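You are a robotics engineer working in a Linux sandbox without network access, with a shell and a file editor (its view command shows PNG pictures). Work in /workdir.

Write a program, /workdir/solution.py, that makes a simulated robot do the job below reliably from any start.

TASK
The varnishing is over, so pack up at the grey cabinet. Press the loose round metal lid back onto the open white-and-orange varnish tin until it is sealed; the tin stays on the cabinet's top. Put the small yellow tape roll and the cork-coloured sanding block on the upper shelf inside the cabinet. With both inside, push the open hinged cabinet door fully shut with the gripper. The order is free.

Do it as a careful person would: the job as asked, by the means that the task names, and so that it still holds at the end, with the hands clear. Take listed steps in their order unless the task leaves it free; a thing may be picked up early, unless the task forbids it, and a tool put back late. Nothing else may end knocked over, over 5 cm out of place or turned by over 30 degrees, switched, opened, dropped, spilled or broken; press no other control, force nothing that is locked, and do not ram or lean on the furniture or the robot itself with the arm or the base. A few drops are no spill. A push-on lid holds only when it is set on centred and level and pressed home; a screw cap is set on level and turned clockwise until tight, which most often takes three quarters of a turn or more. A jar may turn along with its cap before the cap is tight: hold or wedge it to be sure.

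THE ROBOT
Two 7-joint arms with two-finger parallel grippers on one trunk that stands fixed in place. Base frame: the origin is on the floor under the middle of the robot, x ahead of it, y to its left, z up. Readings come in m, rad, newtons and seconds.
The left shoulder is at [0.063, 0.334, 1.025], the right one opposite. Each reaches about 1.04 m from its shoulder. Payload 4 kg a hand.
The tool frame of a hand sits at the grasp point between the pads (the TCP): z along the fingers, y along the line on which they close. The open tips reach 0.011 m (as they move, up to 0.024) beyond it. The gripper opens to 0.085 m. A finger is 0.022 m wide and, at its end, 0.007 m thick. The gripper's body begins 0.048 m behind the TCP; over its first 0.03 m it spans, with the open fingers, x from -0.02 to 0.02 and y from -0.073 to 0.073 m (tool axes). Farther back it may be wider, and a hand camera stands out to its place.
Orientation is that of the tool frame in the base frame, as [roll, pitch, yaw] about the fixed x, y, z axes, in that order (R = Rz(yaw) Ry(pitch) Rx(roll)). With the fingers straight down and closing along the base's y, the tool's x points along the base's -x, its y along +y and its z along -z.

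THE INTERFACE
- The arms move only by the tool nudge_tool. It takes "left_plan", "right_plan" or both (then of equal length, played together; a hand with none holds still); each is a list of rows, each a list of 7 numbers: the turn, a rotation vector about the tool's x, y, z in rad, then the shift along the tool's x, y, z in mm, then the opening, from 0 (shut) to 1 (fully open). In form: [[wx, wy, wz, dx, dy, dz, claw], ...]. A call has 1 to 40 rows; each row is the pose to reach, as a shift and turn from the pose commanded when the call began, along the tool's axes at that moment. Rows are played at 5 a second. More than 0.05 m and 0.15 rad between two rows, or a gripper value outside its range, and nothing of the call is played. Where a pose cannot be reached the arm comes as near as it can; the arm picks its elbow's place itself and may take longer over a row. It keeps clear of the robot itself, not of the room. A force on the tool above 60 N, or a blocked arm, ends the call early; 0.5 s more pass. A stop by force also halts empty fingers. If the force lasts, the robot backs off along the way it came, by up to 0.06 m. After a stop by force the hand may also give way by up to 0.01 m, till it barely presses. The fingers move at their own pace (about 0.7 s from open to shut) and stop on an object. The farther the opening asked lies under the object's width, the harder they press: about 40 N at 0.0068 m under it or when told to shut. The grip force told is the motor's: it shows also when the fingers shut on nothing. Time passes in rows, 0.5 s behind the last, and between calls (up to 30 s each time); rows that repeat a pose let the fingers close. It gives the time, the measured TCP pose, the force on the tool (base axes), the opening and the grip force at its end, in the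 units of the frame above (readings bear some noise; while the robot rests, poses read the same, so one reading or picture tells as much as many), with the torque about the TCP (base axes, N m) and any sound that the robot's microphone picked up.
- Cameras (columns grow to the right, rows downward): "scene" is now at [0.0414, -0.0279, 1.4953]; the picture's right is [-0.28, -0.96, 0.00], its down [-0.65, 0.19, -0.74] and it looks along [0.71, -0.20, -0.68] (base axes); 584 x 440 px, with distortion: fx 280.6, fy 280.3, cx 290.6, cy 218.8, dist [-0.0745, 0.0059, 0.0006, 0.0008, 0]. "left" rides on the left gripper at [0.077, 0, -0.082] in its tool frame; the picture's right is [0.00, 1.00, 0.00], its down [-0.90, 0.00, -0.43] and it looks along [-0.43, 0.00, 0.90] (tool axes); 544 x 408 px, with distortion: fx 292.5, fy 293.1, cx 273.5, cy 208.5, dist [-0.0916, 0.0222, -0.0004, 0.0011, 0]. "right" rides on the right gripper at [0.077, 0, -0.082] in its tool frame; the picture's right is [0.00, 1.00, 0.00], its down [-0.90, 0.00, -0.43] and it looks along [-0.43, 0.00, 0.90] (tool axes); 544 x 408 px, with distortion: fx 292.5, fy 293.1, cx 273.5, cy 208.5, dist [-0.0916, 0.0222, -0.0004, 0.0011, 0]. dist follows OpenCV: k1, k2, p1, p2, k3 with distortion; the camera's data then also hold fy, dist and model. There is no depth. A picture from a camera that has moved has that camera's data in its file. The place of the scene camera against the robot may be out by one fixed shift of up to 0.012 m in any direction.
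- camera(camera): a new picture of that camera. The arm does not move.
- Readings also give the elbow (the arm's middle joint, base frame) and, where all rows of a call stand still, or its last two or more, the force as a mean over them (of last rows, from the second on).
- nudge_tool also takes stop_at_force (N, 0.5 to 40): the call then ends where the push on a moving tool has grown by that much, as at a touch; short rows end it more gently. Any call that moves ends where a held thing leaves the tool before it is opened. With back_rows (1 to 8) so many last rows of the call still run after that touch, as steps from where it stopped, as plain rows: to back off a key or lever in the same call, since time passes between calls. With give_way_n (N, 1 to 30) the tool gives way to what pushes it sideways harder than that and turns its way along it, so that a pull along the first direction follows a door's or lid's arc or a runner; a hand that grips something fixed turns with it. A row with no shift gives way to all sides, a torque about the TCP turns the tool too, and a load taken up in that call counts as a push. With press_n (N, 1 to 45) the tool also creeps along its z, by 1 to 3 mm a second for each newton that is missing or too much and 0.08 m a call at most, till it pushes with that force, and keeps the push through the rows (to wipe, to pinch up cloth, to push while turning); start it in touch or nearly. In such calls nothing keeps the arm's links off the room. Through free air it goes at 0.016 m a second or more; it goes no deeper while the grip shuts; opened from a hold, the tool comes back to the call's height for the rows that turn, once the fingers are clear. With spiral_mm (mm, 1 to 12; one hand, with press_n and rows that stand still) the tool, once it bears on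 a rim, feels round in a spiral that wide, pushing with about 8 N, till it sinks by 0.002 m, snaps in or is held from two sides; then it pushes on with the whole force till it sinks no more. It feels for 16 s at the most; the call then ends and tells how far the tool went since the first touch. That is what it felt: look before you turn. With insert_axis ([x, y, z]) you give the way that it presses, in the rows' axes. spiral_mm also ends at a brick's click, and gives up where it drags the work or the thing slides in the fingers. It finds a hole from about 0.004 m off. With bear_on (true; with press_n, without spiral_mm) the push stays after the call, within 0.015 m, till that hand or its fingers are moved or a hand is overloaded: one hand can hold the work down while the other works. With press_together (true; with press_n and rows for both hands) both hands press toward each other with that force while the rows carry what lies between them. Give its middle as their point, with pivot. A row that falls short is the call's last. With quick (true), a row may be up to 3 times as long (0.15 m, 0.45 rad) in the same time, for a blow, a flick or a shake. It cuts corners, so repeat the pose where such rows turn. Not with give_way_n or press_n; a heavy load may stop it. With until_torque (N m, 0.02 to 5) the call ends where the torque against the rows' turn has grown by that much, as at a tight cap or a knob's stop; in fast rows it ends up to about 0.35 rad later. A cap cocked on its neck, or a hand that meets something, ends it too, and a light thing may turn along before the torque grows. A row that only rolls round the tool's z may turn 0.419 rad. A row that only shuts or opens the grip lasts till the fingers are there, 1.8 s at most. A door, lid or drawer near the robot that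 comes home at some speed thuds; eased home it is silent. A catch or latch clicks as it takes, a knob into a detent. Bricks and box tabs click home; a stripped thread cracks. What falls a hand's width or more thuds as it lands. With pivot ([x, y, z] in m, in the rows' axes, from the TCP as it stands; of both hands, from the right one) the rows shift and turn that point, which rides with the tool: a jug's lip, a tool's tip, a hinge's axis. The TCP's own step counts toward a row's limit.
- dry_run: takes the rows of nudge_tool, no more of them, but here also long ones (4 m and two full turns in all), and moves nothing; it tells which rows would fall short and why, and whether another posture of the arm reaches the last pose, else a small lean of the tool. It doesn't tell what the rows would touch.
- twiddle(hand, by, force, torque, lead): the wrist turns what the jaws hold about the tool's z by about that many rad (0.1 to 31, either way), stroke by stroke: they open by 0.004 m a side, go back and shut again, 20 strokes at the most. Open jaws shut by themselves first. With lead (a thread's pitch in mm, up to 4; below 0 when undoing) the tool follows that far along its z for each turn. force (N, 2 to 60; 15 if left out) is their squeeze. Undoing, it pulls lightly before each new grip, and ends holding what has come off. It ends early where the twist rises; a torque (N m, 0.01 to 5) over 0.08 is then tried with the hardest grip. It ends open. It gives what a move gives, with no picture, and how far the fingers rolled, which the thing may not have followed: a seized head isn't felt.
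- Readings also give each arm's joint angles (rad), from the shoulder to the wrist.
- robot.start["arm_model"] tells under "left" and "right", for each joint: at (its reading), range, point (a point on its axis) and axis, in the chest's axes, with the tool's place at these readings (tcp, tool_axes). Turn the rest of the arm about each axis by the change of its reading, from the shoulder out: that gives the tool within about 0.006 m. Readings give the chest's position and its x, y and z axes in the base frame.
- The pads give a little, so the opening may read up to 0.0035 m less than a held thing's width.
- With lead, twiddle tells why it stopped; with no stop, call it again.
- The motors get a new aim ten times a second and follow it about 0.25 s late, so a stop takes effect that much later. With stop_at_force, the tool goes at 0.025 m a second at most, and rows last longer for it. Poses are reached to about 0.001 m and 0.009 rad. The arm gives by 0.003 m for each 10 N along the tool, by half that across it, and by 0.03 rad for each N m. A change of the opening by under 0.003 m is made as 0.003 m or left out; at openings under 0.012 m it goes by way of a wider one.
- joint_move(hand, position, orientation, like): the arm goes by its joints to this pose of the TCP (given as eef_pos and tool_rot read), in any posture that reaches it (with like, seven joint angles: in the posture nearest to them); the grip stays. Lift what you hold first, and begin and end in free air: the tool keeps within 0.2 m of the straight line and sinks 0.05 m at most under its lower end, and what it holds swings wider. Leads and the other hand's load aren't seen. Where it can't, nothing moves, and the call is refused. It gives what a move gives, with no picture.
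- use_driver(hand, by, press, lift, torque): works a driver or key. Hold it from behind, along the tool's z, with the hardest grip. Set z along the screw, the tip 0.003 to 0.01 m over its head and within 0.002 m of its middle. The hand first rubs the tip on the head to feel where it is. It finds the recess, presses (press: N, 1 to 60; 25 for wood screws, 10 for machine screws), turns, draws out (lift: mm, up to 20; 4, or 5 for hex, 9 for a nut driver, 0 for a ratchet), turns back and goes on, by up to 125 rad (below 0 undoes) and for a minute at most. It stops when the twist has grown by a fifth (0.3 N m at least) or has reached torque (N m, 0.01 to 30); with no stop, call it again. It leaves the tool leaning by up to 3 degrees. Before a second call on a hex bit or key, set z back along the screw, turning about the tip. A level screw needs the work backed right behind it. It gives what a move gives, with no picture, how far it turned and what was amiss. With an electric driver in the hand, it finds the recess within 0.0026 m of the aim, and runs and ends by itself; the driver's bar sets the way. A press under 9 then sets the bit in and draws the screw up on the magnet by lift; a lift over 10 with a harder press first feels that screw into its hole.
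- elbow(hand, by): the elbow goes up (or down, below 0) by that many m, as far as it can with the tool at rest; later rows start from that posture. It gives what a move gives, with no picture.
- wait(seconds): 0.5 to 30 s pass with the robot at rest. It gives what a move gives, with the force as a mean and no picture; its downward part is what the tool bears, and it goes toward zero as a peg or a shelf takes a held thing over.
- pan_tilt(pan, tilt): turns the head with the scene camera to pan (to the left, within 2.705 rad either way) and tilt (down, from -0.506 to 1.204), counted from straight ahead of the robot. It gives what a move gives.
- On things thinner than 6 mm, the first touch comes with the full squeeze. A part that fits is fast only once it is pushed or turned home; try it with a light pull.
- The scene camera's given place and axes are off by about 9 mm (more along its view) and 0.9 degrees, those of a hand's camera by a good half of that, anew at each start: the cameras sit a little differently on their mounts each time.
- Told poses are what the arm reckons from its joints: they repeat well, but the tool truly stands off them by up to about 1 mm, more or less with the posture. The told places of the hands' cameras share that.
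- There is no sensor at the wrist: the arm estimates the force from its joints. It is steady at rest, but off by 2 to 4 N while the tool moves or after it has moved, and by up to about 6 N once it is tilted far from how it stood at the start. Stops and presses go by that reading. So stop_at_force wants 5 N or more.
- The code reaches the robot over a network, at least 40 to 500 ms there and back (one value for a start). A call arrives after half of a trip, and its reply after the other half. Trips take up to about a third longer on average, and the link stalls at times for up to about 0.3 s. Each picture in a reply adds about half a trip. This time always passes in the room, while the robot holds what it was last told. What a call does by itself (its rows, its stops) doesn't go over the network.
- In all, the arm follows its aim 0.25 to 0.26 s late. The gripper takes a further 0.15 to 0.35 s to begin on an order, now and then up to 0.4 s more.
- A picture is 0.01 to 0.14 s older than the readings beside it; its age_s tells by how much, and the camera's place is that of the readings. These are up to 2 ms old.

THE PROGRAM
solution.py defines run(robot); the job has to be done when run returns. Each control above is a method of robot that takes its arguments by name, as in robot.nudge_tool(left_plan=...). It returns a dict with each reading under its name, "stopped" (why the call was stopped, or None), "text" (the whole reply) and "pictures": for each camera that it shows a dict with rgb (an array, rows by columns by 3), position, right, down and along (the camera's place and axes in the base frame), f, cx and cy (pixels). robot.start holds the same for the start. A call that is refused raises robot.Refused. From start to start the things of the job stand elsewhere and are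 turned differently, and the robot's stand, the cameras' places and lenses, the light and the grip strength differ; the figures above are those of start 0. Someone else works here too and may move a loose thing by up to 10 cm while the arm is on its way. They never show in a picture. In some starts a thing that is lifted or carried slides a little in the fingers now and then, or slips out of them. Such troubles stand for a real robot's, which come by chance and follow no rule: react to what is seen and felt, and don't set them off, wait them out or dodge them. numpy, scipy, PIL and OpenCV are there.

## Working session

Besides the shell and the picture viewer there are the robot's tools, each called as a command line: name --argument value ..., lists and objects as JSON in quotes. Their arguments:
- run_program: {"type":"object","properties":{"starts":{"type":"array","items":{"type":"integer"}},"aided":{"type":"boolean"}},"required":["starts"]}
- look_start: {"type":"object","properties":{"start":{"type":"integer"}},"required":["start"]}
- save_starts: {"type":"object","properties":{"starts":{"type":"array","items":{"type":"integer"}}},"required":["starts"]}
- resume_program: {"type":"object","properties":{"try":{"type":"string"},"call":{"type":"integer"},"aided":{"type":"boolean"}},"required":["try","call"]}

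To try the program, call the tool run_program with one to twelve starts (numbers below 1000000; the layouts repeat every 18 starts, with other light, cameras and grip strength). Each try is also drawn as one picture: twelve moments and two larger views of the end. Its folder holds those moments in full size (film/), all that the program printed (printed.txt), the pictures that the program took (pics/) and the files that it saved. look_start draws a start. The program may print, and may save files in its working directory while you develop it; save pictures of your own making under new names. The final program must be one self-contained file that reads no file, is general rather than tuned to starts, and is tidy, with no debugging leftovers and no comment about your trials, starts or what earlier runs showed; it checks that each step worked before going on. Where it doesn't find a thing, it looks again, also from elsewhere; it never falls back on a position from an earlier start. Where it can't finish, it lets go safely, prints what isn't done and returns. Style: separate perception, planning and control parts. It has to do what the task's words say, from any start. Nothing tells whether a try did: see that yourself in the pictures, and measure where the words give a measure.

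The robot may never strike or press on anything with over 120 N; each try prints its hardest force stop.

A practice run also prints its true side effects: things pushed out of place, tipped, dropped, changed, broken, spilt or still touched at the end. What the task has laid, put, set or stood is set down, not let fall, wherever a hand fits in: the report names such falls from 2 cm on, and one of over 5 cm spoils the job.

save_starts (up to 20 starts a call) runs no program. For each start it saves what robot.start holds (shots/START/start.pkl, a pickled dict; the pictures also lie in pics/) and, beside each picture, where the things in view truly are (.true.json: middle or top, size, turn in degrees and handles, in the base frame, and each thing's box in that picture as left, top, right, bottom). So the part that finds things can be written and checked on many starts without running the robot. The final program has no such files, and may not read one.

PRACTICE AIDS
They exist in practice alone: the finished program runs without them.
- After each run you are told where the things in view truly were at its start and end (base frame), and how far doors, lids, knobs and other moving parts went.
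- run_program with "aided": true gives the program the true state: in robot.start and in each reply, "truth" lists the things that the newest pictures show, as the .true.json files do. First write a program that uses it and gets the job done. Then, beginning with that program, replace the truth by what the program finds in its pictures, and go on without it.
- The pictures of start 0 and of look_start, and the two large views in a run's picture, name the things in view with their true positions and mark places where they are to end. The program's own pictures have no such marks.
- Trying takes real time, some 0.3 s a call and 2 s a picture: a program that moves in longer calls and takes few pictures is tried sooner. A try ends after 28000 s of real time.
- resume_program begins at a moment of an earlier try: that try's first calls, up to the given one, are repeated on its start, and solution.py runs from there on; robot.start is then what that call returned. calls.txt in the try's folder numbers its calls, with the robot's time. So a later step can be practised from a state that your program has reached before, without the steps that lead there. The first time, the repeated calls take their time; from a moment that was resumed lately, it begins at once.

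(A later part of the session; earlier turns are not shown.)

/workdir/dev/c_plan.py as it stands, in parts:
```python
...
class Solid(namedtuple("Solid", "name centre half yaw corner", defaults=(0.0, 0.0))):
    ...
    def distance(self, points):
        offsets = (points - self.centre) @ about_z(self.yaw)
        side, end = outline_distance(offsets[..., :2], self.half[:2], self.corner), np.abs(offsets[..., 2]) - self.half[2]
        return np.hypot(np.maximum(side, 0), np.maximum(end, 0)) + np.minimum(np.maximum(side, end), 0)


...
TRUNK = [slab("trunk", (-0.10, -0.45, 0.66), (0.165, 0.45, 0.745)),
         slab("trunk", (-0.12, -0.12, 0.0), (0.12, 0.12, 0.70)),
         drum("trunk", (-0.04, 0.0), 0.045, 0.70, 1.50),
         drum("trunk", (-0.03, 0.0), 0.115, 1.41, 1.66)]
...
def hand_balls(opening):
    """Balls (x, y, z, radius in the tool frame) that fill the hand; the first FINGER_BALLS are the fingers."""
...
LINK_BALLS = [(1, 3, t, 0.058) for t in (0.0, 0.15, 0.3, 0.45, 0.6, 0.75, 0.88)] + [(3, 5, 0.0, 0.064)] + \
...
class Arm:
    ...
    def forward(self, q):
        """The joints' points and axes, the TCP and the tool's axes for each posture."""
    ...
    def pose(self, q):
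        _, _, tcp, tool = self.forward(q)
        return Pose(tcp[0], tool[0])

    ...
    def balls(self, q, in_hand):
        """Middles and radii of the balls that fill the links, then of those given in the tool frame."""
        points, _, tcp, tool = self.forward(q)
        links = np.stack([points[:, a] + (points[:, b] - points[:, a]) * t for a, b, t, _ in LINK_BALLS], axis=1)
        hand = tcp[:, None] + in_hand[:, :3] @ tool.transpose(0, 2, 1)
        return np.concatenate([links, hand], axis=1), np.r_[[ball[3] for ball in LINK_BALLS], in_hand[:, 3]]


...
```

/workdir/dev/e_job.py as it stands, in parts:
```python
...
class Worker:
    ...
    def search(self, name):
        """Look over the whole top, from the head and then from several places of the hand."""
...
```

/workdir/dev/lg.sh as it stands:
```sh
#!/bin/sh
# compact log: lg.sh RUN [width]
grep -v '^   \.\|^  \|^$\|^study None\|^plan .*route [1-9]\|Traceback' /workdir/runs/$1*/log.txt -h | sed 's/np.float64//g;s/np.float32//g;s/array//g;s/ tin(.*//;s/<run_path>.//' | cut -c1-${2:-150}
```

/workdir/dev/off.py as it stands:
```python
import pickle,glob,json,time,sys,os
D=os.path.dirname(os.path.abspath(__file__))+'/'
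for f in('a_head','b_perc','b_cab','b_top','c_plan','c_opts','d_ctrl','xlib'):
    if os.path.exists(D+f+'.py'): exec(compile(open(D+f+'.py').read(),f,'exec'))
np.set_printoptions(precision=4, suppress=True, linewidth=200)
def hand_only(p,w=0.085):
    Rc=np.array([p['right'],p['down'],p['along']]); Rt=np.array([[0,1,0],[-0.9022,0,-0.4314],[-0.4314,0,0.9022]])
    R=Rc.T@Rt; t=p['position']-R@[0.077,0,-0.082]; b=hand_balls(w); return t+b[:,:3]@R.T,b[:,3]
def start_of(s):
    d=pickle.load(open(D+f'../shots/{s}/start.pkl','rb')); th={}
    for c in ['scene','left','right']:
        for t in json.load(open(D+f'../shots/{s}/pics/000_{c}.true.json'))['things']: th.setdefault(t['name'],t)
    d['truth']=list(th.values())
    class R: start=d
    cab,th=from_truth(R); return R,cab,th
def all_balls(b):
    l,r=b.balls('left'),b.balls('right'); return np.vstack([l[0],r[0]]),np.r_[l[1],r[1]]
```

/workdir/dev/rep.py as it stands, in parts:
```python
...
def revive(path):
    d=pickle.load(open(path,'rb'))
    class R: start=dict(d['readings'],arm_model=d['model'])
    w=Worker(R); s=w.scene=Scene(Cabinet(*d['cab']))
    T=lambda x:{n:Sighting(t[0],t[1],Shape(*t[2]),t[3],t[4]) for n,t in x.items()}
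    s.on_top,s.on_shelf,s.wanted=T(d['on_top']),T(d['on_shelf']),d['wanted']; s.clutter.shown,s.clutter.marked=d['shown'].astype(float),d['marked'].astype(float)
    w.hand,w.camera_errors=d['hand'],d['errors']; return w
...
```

```bash
cd /workdir/runs; awk '/===== Shutting/{p=1} /===== Sealing/{p=0} p' 013_start7/log.txt | sed 's/np.float64//g' | cut -c1-220; for s in 0 3 8; do echo; awk '/===== Shutting/{p=1} /===== Sealing/{p=0} p' 013_start$s/log.txt | grep -B1 'door at\|heard' | grep -v '^--' | sed 's/.*err/err/' | paste - - | cut -c1-200 | tail -7; done
```

```text
===== Shutting 
   . l 342.5 grip<run<run<<module> [ 0.486  -0.0484  0.6257] err [0.4 0.4 0.3] 0.001 F [4.3, -0.8, 2.6] w 0.0 19.3 
plan 264 33 1.88 None [ 1.0575  1.1383  0.5845  0.4848 -0.5165  0.978  -0.0145] route 2
   . l 348.9 swing<reach<run<run [ 0.5788 -0.1722  0.9253] err [0.2 0.1 0.2] 0.004 F [0.9, 0.9, 1.4] w 0.0 19.6 
   . l 351.6 swing<reach<run<run [ 0.5953 -0.3553  0.9466] err [ 0.5  0.3 -0.4] 0.003 F [1.3, 0.6, 0.7] w 0.0 18.9 
   . l 355.1 feel<run<run [ 0.5939 -0.356   0.8776] err [-0.9 -0.4  0.6] 0.001 F [0.4, 1.0, -0.2] w 0.0 19.8 
   . l 356.6 run<run<<module> [ 0.5626 -0.3365  0.8773] err [-0.7  0.2  0.3] 0.007 F [-0.3, 0.3, -0.2] w 0.0 18.5 
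   . l 358.2 run<run<<module> [ 0.5345 -0.313   0.8772] err [-0.5  0.2  0.2] 0.005 F [0.6, 0.7, 0.6] w 0.0 19.2 
   . l 359.7 run<run<<module> [ 0.5102 -0.2855  0.8772] err [-0.3  0.1  0.2] 0.003 F [1.3, 0.8, -0.1] w 0.0 19.9 
   . l 361.4 run<run<<module> [ 0.4901 -0.255   0.8775] err [-0.6 -0.   0.5] 0.006 F [-0.2, 0.1, -1.6] w 0.0 19.8 
   . l 362.9 run<run<<module> [ 0.4755 -0.222   0.8777] err [-0.4 -0.   0.7] 0.003 F [-0.6, 0.7, 0.9] w 0.0 19.5 
   . l 364.4 run<run<<module> [ 0.4656 -0.1868  0.8769] err [-0.6  0.2 -0.1] 0.005 F [-1.0, 1.6, -0.2] w 0.0 19.4 
   . l 366.0 run<run<<module> [ 0.4611 -0.1508  0.8775] err [-0.7  0.1  0.5] 0.002 F [0.0, 0.8, -1.1] w 0.0 19.3 
   . l 367.5 run<run<<module> [ 0.463  -0.1147  0.8772] err [ 0.1 -0.4  0.2] 0.005 F [-0.6, 0.5, -0.8] w 0.0 19.3 
   . l 368.8 rise<run<run [ 0.4624 -0.1146  0.9473] err [-0.5 -0.3  0.3] 0.005 F [0.7, 1.0, -0.2] w 0.0 19.6 
plan 247 259 0.9 None [ 0.3919  0.0079 -0.2563  2.2968 -0.3061  0.0546  0.3248] route 1
   . l 373.1 swing<reach<face<run [0.4165 0.0513 1.0163] err [-0.2  0.1 -0.1] 0.004 F [0.7, 0.0, 1.8] w 0.0 18.9 
plan 112 77 1.93 None [ 1.2942  1.134   0.0688  0.8295 -2.5929 -1.5395  0.9814] route 1
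   . l 378.8 swing<reach<run<run [ 0.6418 -0.1051  1.0654] err [-0.  -0.1 -0.3] 0.006 F [2.1, 0.0, 4.4] w 0.0 19.4 
   . l 382.2 swing<reach<run<run [ 0.3986 -0.1723  0.8448] err [-0.3 -0.6 -0.7] 0.005 F [2.8, -1.0, 1.6] w 0.0 19.4 
   . l 387.0 run<run<<module> [0.4448 0.0142 0.8452] err [ 0.4  0.9 -0.3] 0.003 F [1.5, -1.2, 1.8] w 0.0 20.0 
   . l 388.9 run<run<<module> [0.453  0.0319 0.8452] err [-0.1  0.3 -0.3] 0.003 F [3.7, -1.2, 1.5] w 0.0 19.7 heard: click
door at 0.03 [-0.0, 0.0]
   . l 390.3 run<run<<module> [0.4604 0.0385 0.845 ] err [ 0.2 -0.2 -0.5] 0.003 F [2.4, -0.7, 1.8] w 0.0 19.7 
door at 0.02 [-0.0, 0.0]
   . l 392.0 run<run<<module> [0.4673 0.0456 0.8457] err [ 0.  -0.2  0.2] 0.003 F [1.8, 0.3, 2.8] w 0.0 19.4 
door at 0.01 [-0.0, 0.0]
   . l 393.1 run<run<<module> [0.4717 0.0491 0.846 ] err [ 0.9 -0.2  0.5] 0.003 F [1.3, -1.0, 1.3] w 0.0 19.1 
door at 0.005 [-0.0, 0.0]
   . l 394.4 run<run<<module> [0.4728 0.051  0.8456] err [-0.1 -0.4  0.1] 0.003 F [1.4, -1.3, 1.8] w 0.0 19.0 
door at 0.002 [-0.0, 0.0]
   . l 395.4 run<run<<module> [0.4742 0.0531 0.8456] err [-0.1  0.3  0.1] 0.003 F [2.1, -1.6, 1.9] w 0.0 19.2 
door at 0.0 [-0.0, 0.0]
   . l 396.3 run<run<<module> [0.4756 0.0538 0.8457] err [-0.1 -0.5  0.2] 0.003 F [1.9, -1.7, 2.2] w 0.0 19.9 
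door at -0.002 [-0.0, 0.0]
   . l 397.2 run<run<<module> [0.4756 0.0538 0.8457] err [-2.3 -2.6  0.2] 0.007 F [-1.8, -4.5, 2.5] w 0.0 19.6 
door at -0.005 [-0.0, 0.0]
   . l 398.3 run<run<<module> [0.4757 0.0538 0.8457] err [-4.3 -4.7  0.2] 0.006 F [-9.2, -8.5, 3.1] w 0.0 14.1 
door at -0.008 [-0.0, 0.0]
   . l 400.1 run<run<<module> [ 0.4101 -0.0109  0.8445] err [ 6.5  7.  -1. ] 0.011 F [3.2, -0.1, 1.5] w 0.0 19.6 
   . l 402.5 grip<run<run<<module> [ 0.4103 -0.0107  0.8447] err [0.2 0.2 0.2] 0.002 F [3.1, 0.0, 1.5] w 0.0853 0.1 
plan 264 287 1.43 None [ 0.7627  0.1072 -0.0052  2.224  -2.314  -0.3661  1.9482] route 2
   . l 405.9 swing<reach<face<run [0.3964 0.0185 0.8932] err [-0.3  0.6  0.3] 0.003 F [1.5, -0.6, 1.2] w 0.0853 0.1 
   . l 408.8 swing<reach<face<run [0.4257 0.0888 0.9734] err [-0.3  0.   0.1] 0.004 F [-0.3, -0.1, 1.4] w 0.0853 0.0 
DUMP 2 end

door at 0.01 [-0.0, 0.0]	err [-0.  -0.7 -1.1] 0.002 F [2.6, -0.3, 2.8] w 0.0 31.6 
door at 0.005 [-0.0, 0.0]	err [-0.1 -0.5 -0.3] 0.003 F [1.7, 0.7, 2.8] w 0.0 31.8 
door at 0.002 [-0.0, 0.0]	err [ 0.3 -0.1 -0.4] 0.001 F [0.5, 1.4, 3.3] w 0.0 32.3 
door at 0.0 [-0.0, 0.0]	err [-0.1 -0.2 -0.5] 0.002 F [0.0, 0.5, 1.9] w 0.0 32.1 
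door at -0.002 [-0.0, 0.0]	err [-2.5  0.2 -0.5] 0.001 F [-4.0, -0.7, 2.9] w 0.0 32.1 
door at -0.005 [-0.0, 0.0]	err [-5.4  0.3 -0.4] 0.006 F [-15.7, -3.0, 3.9] w 0.0 31.6 
door at -0.008 [-0.0, 0.0]	

door at 0.01 [-0.0]	err [-0.2  0.1  0.2] 0.005 F [-2.0, 1.5, -1.7] w 0.0 29.1 
door at 0.005 [-0.0]	err [-0.3 -0.   0.2] 0.005 F [-1.7, 0.8, -0.1] w 0.0 29.1 
door at 0.002 [-0.0]	err [-0.4  0.5  0.1] 0.005 F [-2.4, 0.4, -0.2] w 0.0 29.3 
door at 0.0 [-0.0]	err [-0.1 -0.2  0. ] 0.005 F [-1.7, 1.2, -1.0] w 0.0 28.7 
door at -0.002 [-0.0]	err [-3.  -0.3  0. ] 0.005 F [-8.3, 0.0, 0.9] w 0.0 30.0 
door at -0.005 [-0.0]	err [-5.9 -0.2 -0.2] 0.006 F [-21.2, 0.0, 2.7] w 0.0 29.0 
door at -0.008 [-0.0]	

err [ 0.3 -0.2 -0.1] 0.004 F [-1.5, -1.2, -0.7] w 0.0 19.2 	door at 0.01 [-0.0, 0.0]
err [ 0.3 -0.2  0.4] 0.005 F [-1.7, -1.0, -1.5] w 0.0 19.1 	door at 0.005 [-0.0, 0.0]
err [-0.3 -0.   0.1] 0.005 F [-1.4, -0.1, -1.9] w 0.0 19.2 	door at 0.002 [-0.0, 0.0]
err [-0.  -0.5  0. ] 0.005 F [-1.9, -0.9, -1.0] w 0.0 19.7 	door at 0.0 [-0.0, 0.0]
err [-1.5 -1.8  0. ] 0.006 F [-4.9, -3.6, 0.4] w 0.0 14.3 	door at -0.002 [-0.0, 0.0]
err [-3.6 -3.9  0.1] 0.01 F [-8.4, -8.0, 2.3] w 0.0 13.9 	door at -0.005 [-0.0, 0.0]
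err [-5.7 -6.   0.1] 0.01 F [-20.9, -21.4, 7.6] w 0.0 14.4 	door at -0.008 [-0.0, 0.0]
```

```bash
cd /workdir/dev; for s in 3 0 7; do echo "--- $s"; ./lg.sh 013_start$s 110 | grep -v '^door at\|^study\|^cab\|^start'; done
```

```text
--- 3
===== Shelving tape
calibration 5 [-0.0014  0.0004 -0.0019  0.002  -0.0008 -0.0065] [ 0.6592 -0.201   0.9035] 0.3053817801617811
NoWay: neither hand can take it
DUMP 1 
===== Shelving block
grasp block right [30. 40. 50.] True
REFUSED it found no way there; nothing moved [-0.2532  0.8053  0.11    2.3638  0.3263 -0.3776 -0.1167]
REFUSED it found no way there; nothing moved [-0.69    0.9632 -0.211   2.2364  0.9815 -0.3625 -0.4242]
REFUSED it found no way there; nothing moved [-0.5985  0.9817 -0.1008  2.2381  0.9823 -0.4516 -0.5089]
REFUSED it found no way there; nothing moved [-0.7135  0.9764 -0.2885  2.2911  0.9058 -0.3506 -0.3104]
REFUSED it found no way there; nothing moved [-0.4729  1.019   0.0189  2.2548  1.032  -0.5738 -0.4895]
shelf block None
shelf block (([ 0.1172, -0.2204,  0.482 ]), ([ 0.0022, -0.0004,  0.    ]), (0.9535740604274134))
===== Sealing 
before push None (([ 0.6591, -0.2013,  0.9035]), (1.3558524))
touch -7.385628023103778e-05
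before pinch (([-0.0017,  0.002 ,  0.    ]), (0.9524793388429752))
before set-on (([-0.0018,  0.0031,  0.    ]), (0.9554960166706759), (0.0036960811202326007))
lid on tin [ 0.7144 -0.4163  1.017 ] [-0.0154  0.0147  0.117 ] 0.9562289562289562
lid on tin [ 0.7296 -0.4303  1.017 ] [-0.0002  0.0006  0.117 ] 0.9506398537477148
===== Shelving tape
calibration 5 [-0.0022 -0.0005  0.0038 -0.0046 -0.0022 -0.0056] [ 0.9279 -0.3037  0.919 ] 0.4280214378261462
grasp tape right [30. 40. 50. 60.] True
REFUSED it found no way there; nothing moved [ 0.0655  0.6874  0.2523  1.4454  1.5108 -0.6824 -0.3449]
plan 126 31 1.77 [ 0.7476 -0.4482  0.482 ] [ 0.3665  1.9317  0.8125  2.1998  0.0666 -1.7452 -0.9738] route Non
shelf tape (([ 0.2105, -0.1   ,  0.482 ]), ([ 0.0005, -0.    ,  0.    ]), (0.7431935919831131))
===== Shutting 
NoWay: no way to reach it
DUMP 2 
===== Shutting 
DUMP 3 end
--- 0
===== Shelving tape
calibration 5 [ 0.0041 -0.0009 -0.0003 -0.0035 -0.003  -0.0017] [0.7092 0.0396 0.9035] 0.09655675030555244
NoWay: neither hand can take it
DUMP 1 
===== Shelving block
NoWay: neither hand can take it
DUMP 2 
===== Sealing 
before push (([-0.0004,  0.0004,  0.    ]), (0.7795065927033377)) (([0.7071, 0.0403, 0.9035]), (0.3327688))
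touch -6.485216130518515e-05
before pinch (([-0.003 , -0.0011,  0.    ]), (0.9341317365269461))
before set-on (([-0.001 , -0.0037,  0.    ]), (0.9242739256690531), (0.003776117894848574))
lid on tin [ 0.7052 -0.0847  1.017 ] [-0.0208 -0.0006  0.117 ] 0.9815126050420168
lid on tin [ 0.7264 -0.0856  1.017 ] [ 0.0005 -0.0015  0.117 ] 0.947935368043088
===== Shelving tape
calibration 5 [-0.0002 -0.0009  0.0039  0.0009  0.0021  0.0005] [ 0.9223 -0.056   0.919 ] 0.14060293315506556
grasp tape left [30. 40. 50.] True
REFUSED it found no way there; nothing moved [ 1.4797  1.1978  0.4638  1.6486 -1.8481 -0.5384  0.3586]
REFUSED it found no way there; nothing moved [ 0.9212  0.8301 -0.0064  1.8547 -0.9479 -0.3882  0.491 ]
REFUSED it found no way there; nothing moved [ 1.1751  1.4714  0.2468  1.4096 -1.392  -0.5596  0.2717]
REFUSED it found no way there; nothing moved [ 0.6497  1.4917 -0.366   1.6273 -0.6496 -1.0371  0.4026]
shelf tape (([ 0.115 , -0.1424,  0.482 ]), ([ 0.    , -0.0024,  0.    ]), (0.9381443298969072))
===== Shelving block
NoWay: neither hand can take it
DUMP 3 
===== Shelving block
grasp block right [30. 40. 50.] True
shelf block (([ 0.1192, -0.2622,  0.482 ]), ([ 0.0042, -0.0022,  0.    ]), (0.9511041009463722))
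===== Shutting 
DUMP 4 end
--- 7
===== Shelving tape
calibration 5 [-0.0014  0.0013  0.0013  0.0055 -0.0012 -0.0032] [0.463  0.186  0.9035] 0.2757431171253302
NoWay: neither hand can take it
DUMP 1 
===== Shelving block
grasp block right [30. 40. 50.] True
shelf block (([ 0.118 , -0.2604,  0.482 ]), ([0.0024, 0.0018, 0.    ]), (0.7740276298680148))
===== Sealing 
before push None (([0.462 , 0.1867, 0.9035]), (1.7963413))
touch 0.0002178471871870178
before pinch (([-0.003, -0.   ,  0.   ]), (0.9389312977099237))
before set-on (([-0.0035,  0.0007,  0.    ]), (0.8594137281179428), (0.0035402320592243914))
lid on tin [0.6333 0.0922 1.017 ] [-0.0212 -0.0048  0.117 ] 0.9612068965517241
lid on tin [0.654  0.0959 1.017 ] [-0.0004 -0.0011  0.117 ] 0.9390243902439024
===== Shelving tape
calibration 4 [ 0.0003  0.002   0.0017  0.0038 -0.0006  0.0007] [0.7356 0.3405 0.919 ] 0.08551612086375826
grasp tape left [30. 40. 50. 60.] True
shelf tape None
shelf tape (([ 0.1149, -0.1002,  0.482 ]), ([ 0.0001, -0.0002,  0.    ]), (0.9040650406504065))
===== Shutting 
DUMP 2 end
```

```bash
cd /workdir/dev; awk '/===== Shelving block/{p=1} /===== Sealing/{p=0} p' ../runs/013_start3/log.txt | sed 's/np.float64//g' | cut -c1-170 | sed -n '14,40p'; cat > t21.py <<'E'
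from rep import *
import re
for run in('012_start2','013_start3','013_start0'):
    w=revive(sorted(glob.glob(f'../runs/{run}/dump*.pkl'))[0]); h=None; last=None
    for l in open(f'../runs/{run}/log.txt'):
        if l.startswith('   . '): h={'l':'left','r':'right'}[l[5]]; last=np.array(re.search(r'\[(.*?)\]',l).group(1).split(),float)
        if l.startswith('REFUSED'):
            q=np.array(re.search(r'\[(.*?)\]',l).group(1).split(),float); a=w.body.arms[h]; m,r=a.balls(q,hand_balls(0.06)); n=len(LINK_BALLS)
            po=a.pose(q); pts=a.forward(q)[0][0]
            print(run,h,'from',last,'to',po.p,'z',np.round(po.R[:,2],2),'elbow',np.round(pts[3],2),'wrist',np.round(pts[5],2),'trunk',[round((s.distance(m[0,3:])-r[3:]).min(),3) for s in TRUNK])
E
python t21.py | sed 's/np.float64//g'
```

```text
   . r 111.4 swing<reach<face<find [ 0.6347 -0.0617  1.0451] err [-0.3  0.1  0.2] 0.003 F [1.0, -0.6, 0.6] w 0.0853 0.1 
   . r 113.0 swing<reach<face<find [ 0.6314 -0.0546  1.0568] err [-0.   0.1 -0.1] 0.006 F [-0.5, 0.1, 0.0] w 0.0853 0.1 
study block (array([ 0.6818, -0.0822,  0.9   ]), (0.97), (0.0019)) tin(0.727 -0.432 49 s0.87 d3) tape(0.929 -0.306 50 s0.90 d2) lid(0.661 -0.202 45 s0.94 d2) block(0.682 
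grasp block right [30. 40. 50.] True
plan 6 19 1.13 ((0.14905719395560935), (0.8726646259971648)) [ 0.0699  0.6015 -0.6464  1.589   1.1296  0.6381 -1.1722] route 1
   . r 118.8 swing<reach<pick<fetch [ 0.6775 -0.0828  0.9926] err [-0.2  0.   0.4] 0.002 F [-0.8, 0.3, -0.1] w 0.0853 0.1 
study block (array([ 0.6816, -0.0834,  0.9   ]), (0.96), (0.0014)) tin(0.727 -0.432 49 s0.87 d3) tape(0.929 -0.306 50 s0.90 d2) lid(0.661 -0.202 45 s0.94 d2) block(0.682 
   . r 121.8 go<pick<fetch [ 0.6777 -0.0843  0.9927] err [ 0.2 -0.3  0.5] 0.002 F [0.2, 0.0, 0.5] w 0.0853 0.0 
   . r 125.5 feel<pick<fetch [ 0.6772 -0.0834  0.9272] err [-0.3  0.6  0. ] 0.003 F [-0.1, -0.2, 1.3] w 0.0853 0.1 
   . r 127.7 grip<pick<fetch<run [ 0.6773 -0.0834  0.9277] err [-0.2  0.6  0.5] 0.004 F [-0.1, -0.5, 1.6] w 0.0621 39.0 
   . r 129.4 rise<fetch<run [ 0.677  -0.0845  1.0119] err [-0.5 -0.5 -0.3] 0.004 F [0.3, -0.6, -1.1] w 0.0621 39.7 
plan 126 153 0.8 [ 0.7129 -0.5682  0.482 ] [-0.7873  1.3452 -0.0373  1.9904  0.6169 -0.8238  0.2213] route 3
   . r 137.0 swing<reach<put_on_shelf<fet [ 0.3769 -0.1986  0.9415] err [-0.5 -0.5 -0.5] 0.006 F [-1.1, -0.1, -0.5] w 0.0621 39.3 
REFUSED it found no way there; nothing moved [-0.2532  0.8053  0.11    2.3638  0.3263 -0.3776 -0.1167]
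plan 126 153 0.83 [ 0.7129 -0.5682  0.482 ] [-0.6493  1.3463  0.1308  1.995   0.6705 -0.9318  0.0336] route 2
REFUSED it found no way there; nothing moved [-0.69    0.9632 -0.211   2.2364  0.9815 -0.3625 -0.4242]
plan 126 153 0.87 [ 0.7129 -0.5682  0.482 ] [-0.5212  1.3678  0.2873  1.9993  0.6961 -1.0389 -0.1252] route 2
REFUSED it found no way there; nothing moved [-0.5985  0.9817 -0.1008  2.2381  0.9823 -0.4516 -0.5089]
plan 126 153 1.1 [ 0.7128 -0.5282  0.482 ] [-0.6628  1.3598  0.0047  2.0657  0.5204 -0.9371  0.2122] route 2
REFUSED it found no way there; nothing moved [-0.7135  0.9764 -0.2885  2.2911  0.9058 -0.3506 -0.3104]
plan 126 153 1.16 [ 0.7126 -0.4482  0.482 ] [-0.3506  1.4115  0.4381  2.0176  0.8414 -1.1893 -0.1527] route 2
REFUSED it found no way there; nothing moved [-0.4729  1.019   0.0189  2.2548  1.032  -0.5738 -0.4895]
plan 126 153 1.23 [ 0.7129 -0.5682  0.482 ] [-0.698   1.6437 -0.6777  2.1574  2.767   1.4257 -2.4653] route 1
   . r 145.8 swing<reach<put_on_shelf<fet [ 0.5142 -0.4537  0.5737] err [ 0.1  0.3 -0.5] 0.004 F [0.3, 0.1, -2.6] w 0.0621 40.2 
   . r 149.4 go<put_on_shelf<fetch [ 0.7089 -0.5671  0.554 ] err [-0.5 -0.9 -0.2] 0.002 F [-1.1, 0.8, -0.3] w 0.0621 39.8 
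   . r 152.8 feel<set_down<put_on_shelf [ 0.7093 -0.5676  0.5195] err [-0.1 -1.4 12.3] 0.002 F [-1.2, 0.3, -1.5] w 0.0621 39.9 stopped in row 12 (right hand): force; 
   . r 154.7 feel<set_down<put_on_shelf [ 0.7104 -0.5673  0.5158] err [ 1.  -1.1  8.6] 0.003 F [-0.7, -0.1, -0.4] w 0.0621 40.4 stopped in row 4 (right hand): force; 
012_start2 left from [0.5112 0.1691 1.0099] to [ 0.4364 -0.248   1.2165] z [ 0.46 -0.82 -0.33] elbow [0.14 0.26 1.43] wrist [0.29 0.01 1.32] trunk [(0.405), (0.48), (0.193), (0.116)]
013_start3 right from [ 0.3769 -0.1986  0.9415] to [ 0.4395 -0.4462  0.7099] z [ 0.32 -0.06 -0.94] elbow [ 0.35 -0.41  1.32] wrist [ 0.34 -0.43  1.  ] trunk [(0.203), (0.393), (0.333), (0.347)]
013_start3 right from [ 0.3769 -0.1986  0.9415] to [ 0.4572 -0.4021  0.6861] z [ 0.37  0.3  -0.88] elbow [ 0.32 -0.55  1.27] wrist [ 0.34 -0.49  0.96] trunk [(0.198), (0.387), (0.381), (0.4)]
013_start3 right from [ 0.3769 -0.1986  0.9415] to [ 0.4579 -0.4026  0.6744] z [ 0.37  0.29 -0.88] elbow [ 0.35 -0.53  1.26] wrist [ 0.34 -0.49  0.95] trunk [(0.194), (0.387), (0.377), (0.398)]
013_start3 right from [ 0.3769 -0.1986  0.9415] to [ 0.4404 -0.3652  0.6919] z [ 0.35  0.36 -0.87] elbow [ 0.32 -0.56  1.26] wrist [ 0.33 -0.48  0.96] trunk [(0.188), (0.355), (0.384), (0.403)]
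013_start3 right from [ 0.3769 -0.1986  0.9415] to [ 0.4507 -0.3774  0.6624] z [ 0.36  0.32 -0.88] elbow [ 0.38 -0.5   1.25] wrist [ 0.34 -0.48  0.93] trunk [(0.186), (0.363), (0.371), (0.397)]
013_start3 right from [ 0.9211 -0.302   1.0079] to [ 0.8237 -0.2276  1.0424] z [ 0.75  0.47 -0.47] elbow [ 0.33 -0.32  1.35] wrist [ 0.59 -0.37  1.19] trunk [(0.368), (0.46), (0.292), (0.292)]
013_start0 left from [ 0.6085 -0.1992  1.094 ] to [ 0.4955 -0.1065  0.7255] z [ 0.82  0.07 -0.57] elbow [ 0.1  -0.06  1.18] wrist [ 0.24 -0.13  0.9 ] trunk [(0.12), (0.181), (0.035), (0.172)]
013_start0 left from [ 0.6085 -0.1992  1.094 ] to [ 0.5172 -0.1231  0.7995] z [ 0.61 -0.3  -0.73] elbow [0.25 0.09 1.31] wrist [ 0.33 -0.03  1.03] trunk [(0.259), (0.322), (0.182), (0.142)]
013_start0 left from [ 0.5247 -0.1465  0.8385] to [ 0.5587 -0.1016  0.5703] z [ 0.77  0.   -0.64] elbow [ 0.23 -0.05  1.07] wrist [ 0.32 -0.1   0.77] trunk [(0.102), (0.157), (0.122), (0.311)]
013_start0 left from [ 0.5247 -0.1465  0.8385] to [ 0.559  -0.0777  0.5703] z [ 0.74 -0.2  -0.64] elbow [0.4  0.08 1.06] wrist [ 0.33 -0.02  0.77] trunk [(0.111), (0.165), (0.233), (0.368)]
```

```bash
cd /workdir/dev && wc -l *.py build.sh && cat build.sh && cat a_head.py && cat d_ctrl.py
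```

```text
   145 a_head.py
   118 b_cab.py
   207 b_perc.py
   156 b_top.py
    50 base0.py
   221 c_opts.py
   283 c_plan.py
   131 d_ctrl.py
    30 dbg.py
    17 e1.py
    32 e2.py
    50 e3.py
    16 e4.py
    20 e5.py
   558 e_job.py
    28 geo.py
    34 kin0.py
     9 mont.py
    17 off.py
    19 rep.py
    16 t1.py
    19 t10.py
    37 t11.py
    12 t12.py
    15 t13.py
    25 t14.py
    37 t15.py
    29 t16.py
    11 t17.py
    15 t18.py
    32 t19.py
    10 t2.py
    22 t20.py
    10 t21.py
    32 t3.py
    33 t4.py
     9 t5.py
     9 t6.py
    11 t7.py
    19 t8.py
    29 t9.py
    35 xlib.py
     5 build.sh
  2613 total
#!/bin/sh
cd /workdir/dev
if [ "$1" = final ]; then cat a_head.py b_perc.py b_cab.py b_top.py c_plan.py c_opts.py d_ctrl.py e_job.py | grep -v -E '^\s*(DBG|LOG|SNAP|DUMP)\(' > ../solution.py
else cat a_head.py b_perc.py b_cab.py b_top.py c_plan.py c_opts.py d_ctrl.py dbg.py e_job.py $1 > ../solution.py; fi
python -c "import ast;ast.parse(open('/workdir/solution.py').read())" && wc -l ../solution.py
"""Pack up at the grey cabinet: seal the varnish tin, shelve the tape and the sanding block, shut the door.

The file has five parts: the known shapes, perception, planning, control, and the job itself.
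Lengths are in metres, angles in radians, forces in newtons, and places in the robot's base frame.
The cabinet's own frame has its origin on the floor under the middle of its front, with u running
into the cabinet and v to the left.
"""
from collections import namedtuple
from contextlib import contextmanager, suppress

import cv2
import numpy as np
from scipy.ndimage import binary_dilation, distance_transform_edt, map_coordinates
from scipy.optimize import least_squares
from scipy.sparse.csgraph import dijkstra
from scipy.spatial.transform import Rotation

# ======================================================================================
# Known shapes and plain geometry
# ======================================================================================

TOP_Z = 0.900               # the cabinet's top
TOP_THICKNESS = 0.022
HALF_WIDTH = 0.374
DEPTH = 0.450
SHELF_Z = 0.482             # the upper shelf
SHELF_FRONT = 0.031
FLOOR_Z = 0.070             # the cabinet's floor
HINGE_V = -0.349
DOOR_WIDTH = 0.347
DOOR_THICKNESS = 0.018
DOOR_TOP = 0.875
SIDE_WALL_V = -0.500

TIN_RADIUS, TIN_HEIGHT = 0.053, 0.117
LID_RADIUS, LID_HEIGHT, DOT_RADIUS = 0.0525, 0.0035, 0.0163
TAPE_RADIUS, TAPE_HEIGHT = 0.031, 0.019
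BLOCK_SIZE = np.array([0.110, 0.062, 0.030])
RIM_Z = TOP_Z + TIN_HEIGHT

FULL_OPENING = 0.085
FINGER_WIDTH = 0.022
FINGER_THICKNESS = 0.007

PLATFORM_MIDDLE, PLATFORM_HALF, PLATFORM_Z = np.array([0.035, 0.0]), np.array([0.13, 0.45]), 0.745

UP = np.array([0.0, 0.0, 1.0])
HANDS = ("right", "left")
OTHER = {"right": "left", "left": "right"}

Pose = namedtuple("Pose", "p R")


class Trouble(Exception):
    """A step did not work out."""


class NoWay(Trouble):
    """The arm cannot get there without meeting something."""


class Slipped(Trouble):
    """What the hand held has left it."""


def unit(vector):
    vector = np.asarray(vector, float)
    return vector / np.linalg.norm(vector)


def level(heading):
    """The level unit vector with that heading."""
    return np.array([np.cos(heading), np.sin(heading), 0.0])


def heading_of(vector):
    return float(np.arctan2(vector[1], vector[0]))


def wrap(angle):
    return (angle + np.pi) % (2 * np.pi) - np.pi


def about_z(angle):
    return np.column_stack([level(angle), level(angle + np.pi / 2), UP])


def at_height(point, z):
    return np.array([point[0], point[1], z])


def flat_distance(a, b):
    return float(np.hypot(a[0] - b[0], a[1] - b[1]))


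def shifted(pose, shift):
    return Pose(pose.p + shift, pose.R)


def angle_between(a, b):
    return float(Rotation.from_matrix(a.T @ b).magnitude())


def hand_axes(heading, pitch, roll=0.0):
    """Tool axes with the fingers along heading and pitch below level; at roll 0 the camera is on top."""
    z = level(heading) * np.cos(pitch) - UP * np.sin(pitch)
    x = level(heading) * np.sin(pitch) + UP * np.cos(pitch)
    return np.column_stack([x, np.cross(z, x), z]) @ about_z(roll)


def tip_reach(opening):
    """How far the finger tips stand beyond the TCP at that opening."""
    return float(np.sqrt(0.0575 ** 2 - (opening / 2 - 0.0056) ** 2)) - 0.0332


def between(a, b, count):
    """count evenly spaced poses after a, the last of them b."""
    turn = Rotation.from_matrix(a.R.T @ b.R).as_rotvec()
    return [Pose(a.p + (b.p - a.p) * t, a.R @ Rotation.from_rotvec(turn * t).as_matrix())
            for t in np.arange(1, count + 1) / count]


def steps_needed(a, b, step, turn):
    return max(1, int(np.ceil(max(np.linalg.norm(b.p - a.p) / step, angle_between(a.R, b.R) / turn))))


class Cabinet:
    """Where the cabinet stands, and how far its right door is open."""

    def __init__(self, x, y, yaw, door):
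        self.origin, self.yaw, self.door = np.array([x, y, 0.0]), yaw, door
        self.axes = about_z(yaw)
        self.inward, self.leftward = self.axes[:, 0], self.axes[:, 1]

    def place(self, uvz):
        return self.origin + np.asarray(uvz, float) @ self.axes.T

    def local(self, points):
        return (np.asarray(points, float) - self.origin) @ self.axes

    def on_door(self, along, out, z, angle=None):
        """The point so far along the door from its hinge and so far out from its outer face."""
        angle = self.door if angle is None else angle
        return self.place(np.array([0.0, HINGE_V, z]) + about_z(angle) @ [-out, along, 0.0])



# ======================================================================================
# Control
# ======================================================================================

class Body:
    """Drives the robot, and keeps its newest readings and the poses and openings last commanded."""

    def __init__(self, robot):
        self.robot, self.readings = robot, robot.start
        chest = np.array(robot.start["chest position"])
        self.arms = {hand: Arm(robot.start["arm_model"][hand], chest) for hand in HANDS}
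        self.aim = {hand: self.pose(hand) for hand in HANDS}
        self.claw = {hand: FULL_OPENING for hand in HANDS}
        self.least_opening = {}     # for a hand that holds something: the opening under which it is empty
        self.sounds = []

    def pose(self, hand):
        return Pose(np.array(self.readings[hand + "_eef_pos"]),
                    Rotation.from_euler("xyz", self.readings[hand + "_tool_rot"]).as_matrix())

    def posture(self, hand):
        return np.array(self.readings[hand + "_joint angles"])

    def opening(self, hand):
        return self.readings[hand + "_gripper_width"]

    def heard(self, sound, since):
        """Is that sound among those that came after the first so many?"""
        return any(sound in line for line in self.sounds[since:])

    def balls(self, hand, posture=None):
        posture = self.posture(hand) if posture is None else posture
        middles, radii = self.arms[hand].balls(posture, hand_balls(self.opening(hand)))
        return middles[0], radii

    def all_balls(self):
        return [np.concatenate(part) for part in zip(*map(self.balls, HANDS))]

    def note(self, reply, hand, aim):
        """Keep a reply. Where the tool is not at its aim, the robot goes on from where the tool is."""
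        self.readings = reply
        self.sounds += [line for line in reply["text"].splitlines() if line.startswith("heard")]
        pose = self.pose(hand)
        there = np.linalg.norm(pose.p - aim.p) < 0.0025 and angle_between(pose.R, aim.R) < 0.025
        self.aim[hand] = aim if there and not reply["stopped"] else pose
        LOG(self, hand, aim)
        if self.opening(hand) < self.least_opening.get(hand, -1.0):
            del self.least_opening[hand]
            raise Slipped("it slipped out of the fingers")
        return reply["stopped"]

    def play(self, hand, poses, **options):
        """Play one row for each pose; tell why the call stopped early, if it did."""
        start, claw = self.aim[hand], float(np.clip(self.claw[hand] / FULL_OPENING, 0, 1))
        rows = [[*Rotation.from_matrix(start.R.T @ pose.R).as_rotvec().tolist(),
                 *(1000 * start.R.T @ (pose.p - start.p)).tolist(), claw] for pose in poses]
        return self.note(self.robot.nudge_tool(**{hand + "_plan": rows}, **options), hand, poses[-1])

    def move(self, hand, *poses, speed=0.12, **options):
        """Go through the poses in straight lines; tell why the move stopped early, if it did."""
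        path = [self.aim[hand]]
        for pose in poses:
            path += between(path[-1], pose, steps_needed(path[-1], pose, speed / 5, 0.11))
        for first in range(1, len(path), 40):
            if self.play(hand, path[first:first + 40], **options):
                break
        return self.readings["stopped"]

    def go(self, hand, *poses, **options):
        """Move through free air, and make sure that the tool got there."""
        self.move(hand, *poses, **options)
        if np.linalg.norm(self.pose(hand).p - poses[-1].p) > 0.006:
            raise Trouble("the hand did not get where it was sent")

    def feel(self, hand, goal, force, speed=0.02):
        """Move toward the goal till something is felt; tell how far short of it the tool stands."""
        way = unit(goal.p - self.pose(hand).p)
        self.move(hand, goal, speed=speed, stop_at_force=force)
        return float((goal.p - self.pose(hand).p) @ way)

    def rise(self, hand, height):
        self.move(hand, shifted(self.aim[hand], UP * height))

    def press(self, hand, direction, force):
        """Press along the direction with that force."""
        self.play(hand, [self.aim[hand]] * 12, press_n=force, insert_axis=(self.aim[hand].R.T @ direction).tolist())

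    def grip(self, hand, opening):
        """Drive the fingers to an opening; tell the opening at which they came to rest."""
        self.least_opening.pop(hand, None)
        if opening != self.claw[hand] or abs(self.opening(hand) - opening) > 0.004:
            self.claw[hand] = opening
            self.play(hand, [self.aim[hand]] * 3)
        return self.opening(hand)

    def travel(self, hand, route):
        """Go by the joints through the postures, in pieces over which the tool keeps near a straight line."""
        arm = self.arms[hand]
        for goal in route:
            for _ in range(12):
                line = np.linspace(self.posture(hand), goal, 25)
                tcp = arm.forward(line)[2]
                last = max(k for k in range(1, 25) if k == 1 or nearly_straight(tcp[:k + 1]))
                self.swing(hand, line[last])
                if last == 24:
                    break

    def swing(self, hand, posture):
        pose = self.arms[hand].pose(posture)
        try:
            reply = self.robot.joint_move(hand=hand, position=pose.p.tolist(), like=posture.tolist(),
                                          orientation=Rotation.from_matrix(pose.R).as_euler("xyz").tolist())
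        except self.robot.Refused as refusal:
            DBG('REFUSED', refusal, posture)
            raise NoWay("the robot refused the move") from refusal
        if self.note(reply, hand, pose):
            raise Trouble("the arm was stopped on its way")

    def turn_head(self, pan, tilt):
        self.readings = self.robot.pan_tilt(pan=float(pan), tilt=float(tilt))

    def picture(self, camera):
        return self.robot.camera(camera=camera)["pictures"][camera]


def nearly_straight(points):
    line = np.linspace(points[0], points[-1], len(points))
    return (np.linalg.norm(points - line, axis=1).max() < 0.12
            and points[:, 2].min() > min(points[0, 2], points[-1, 2]) - 0.03)
```

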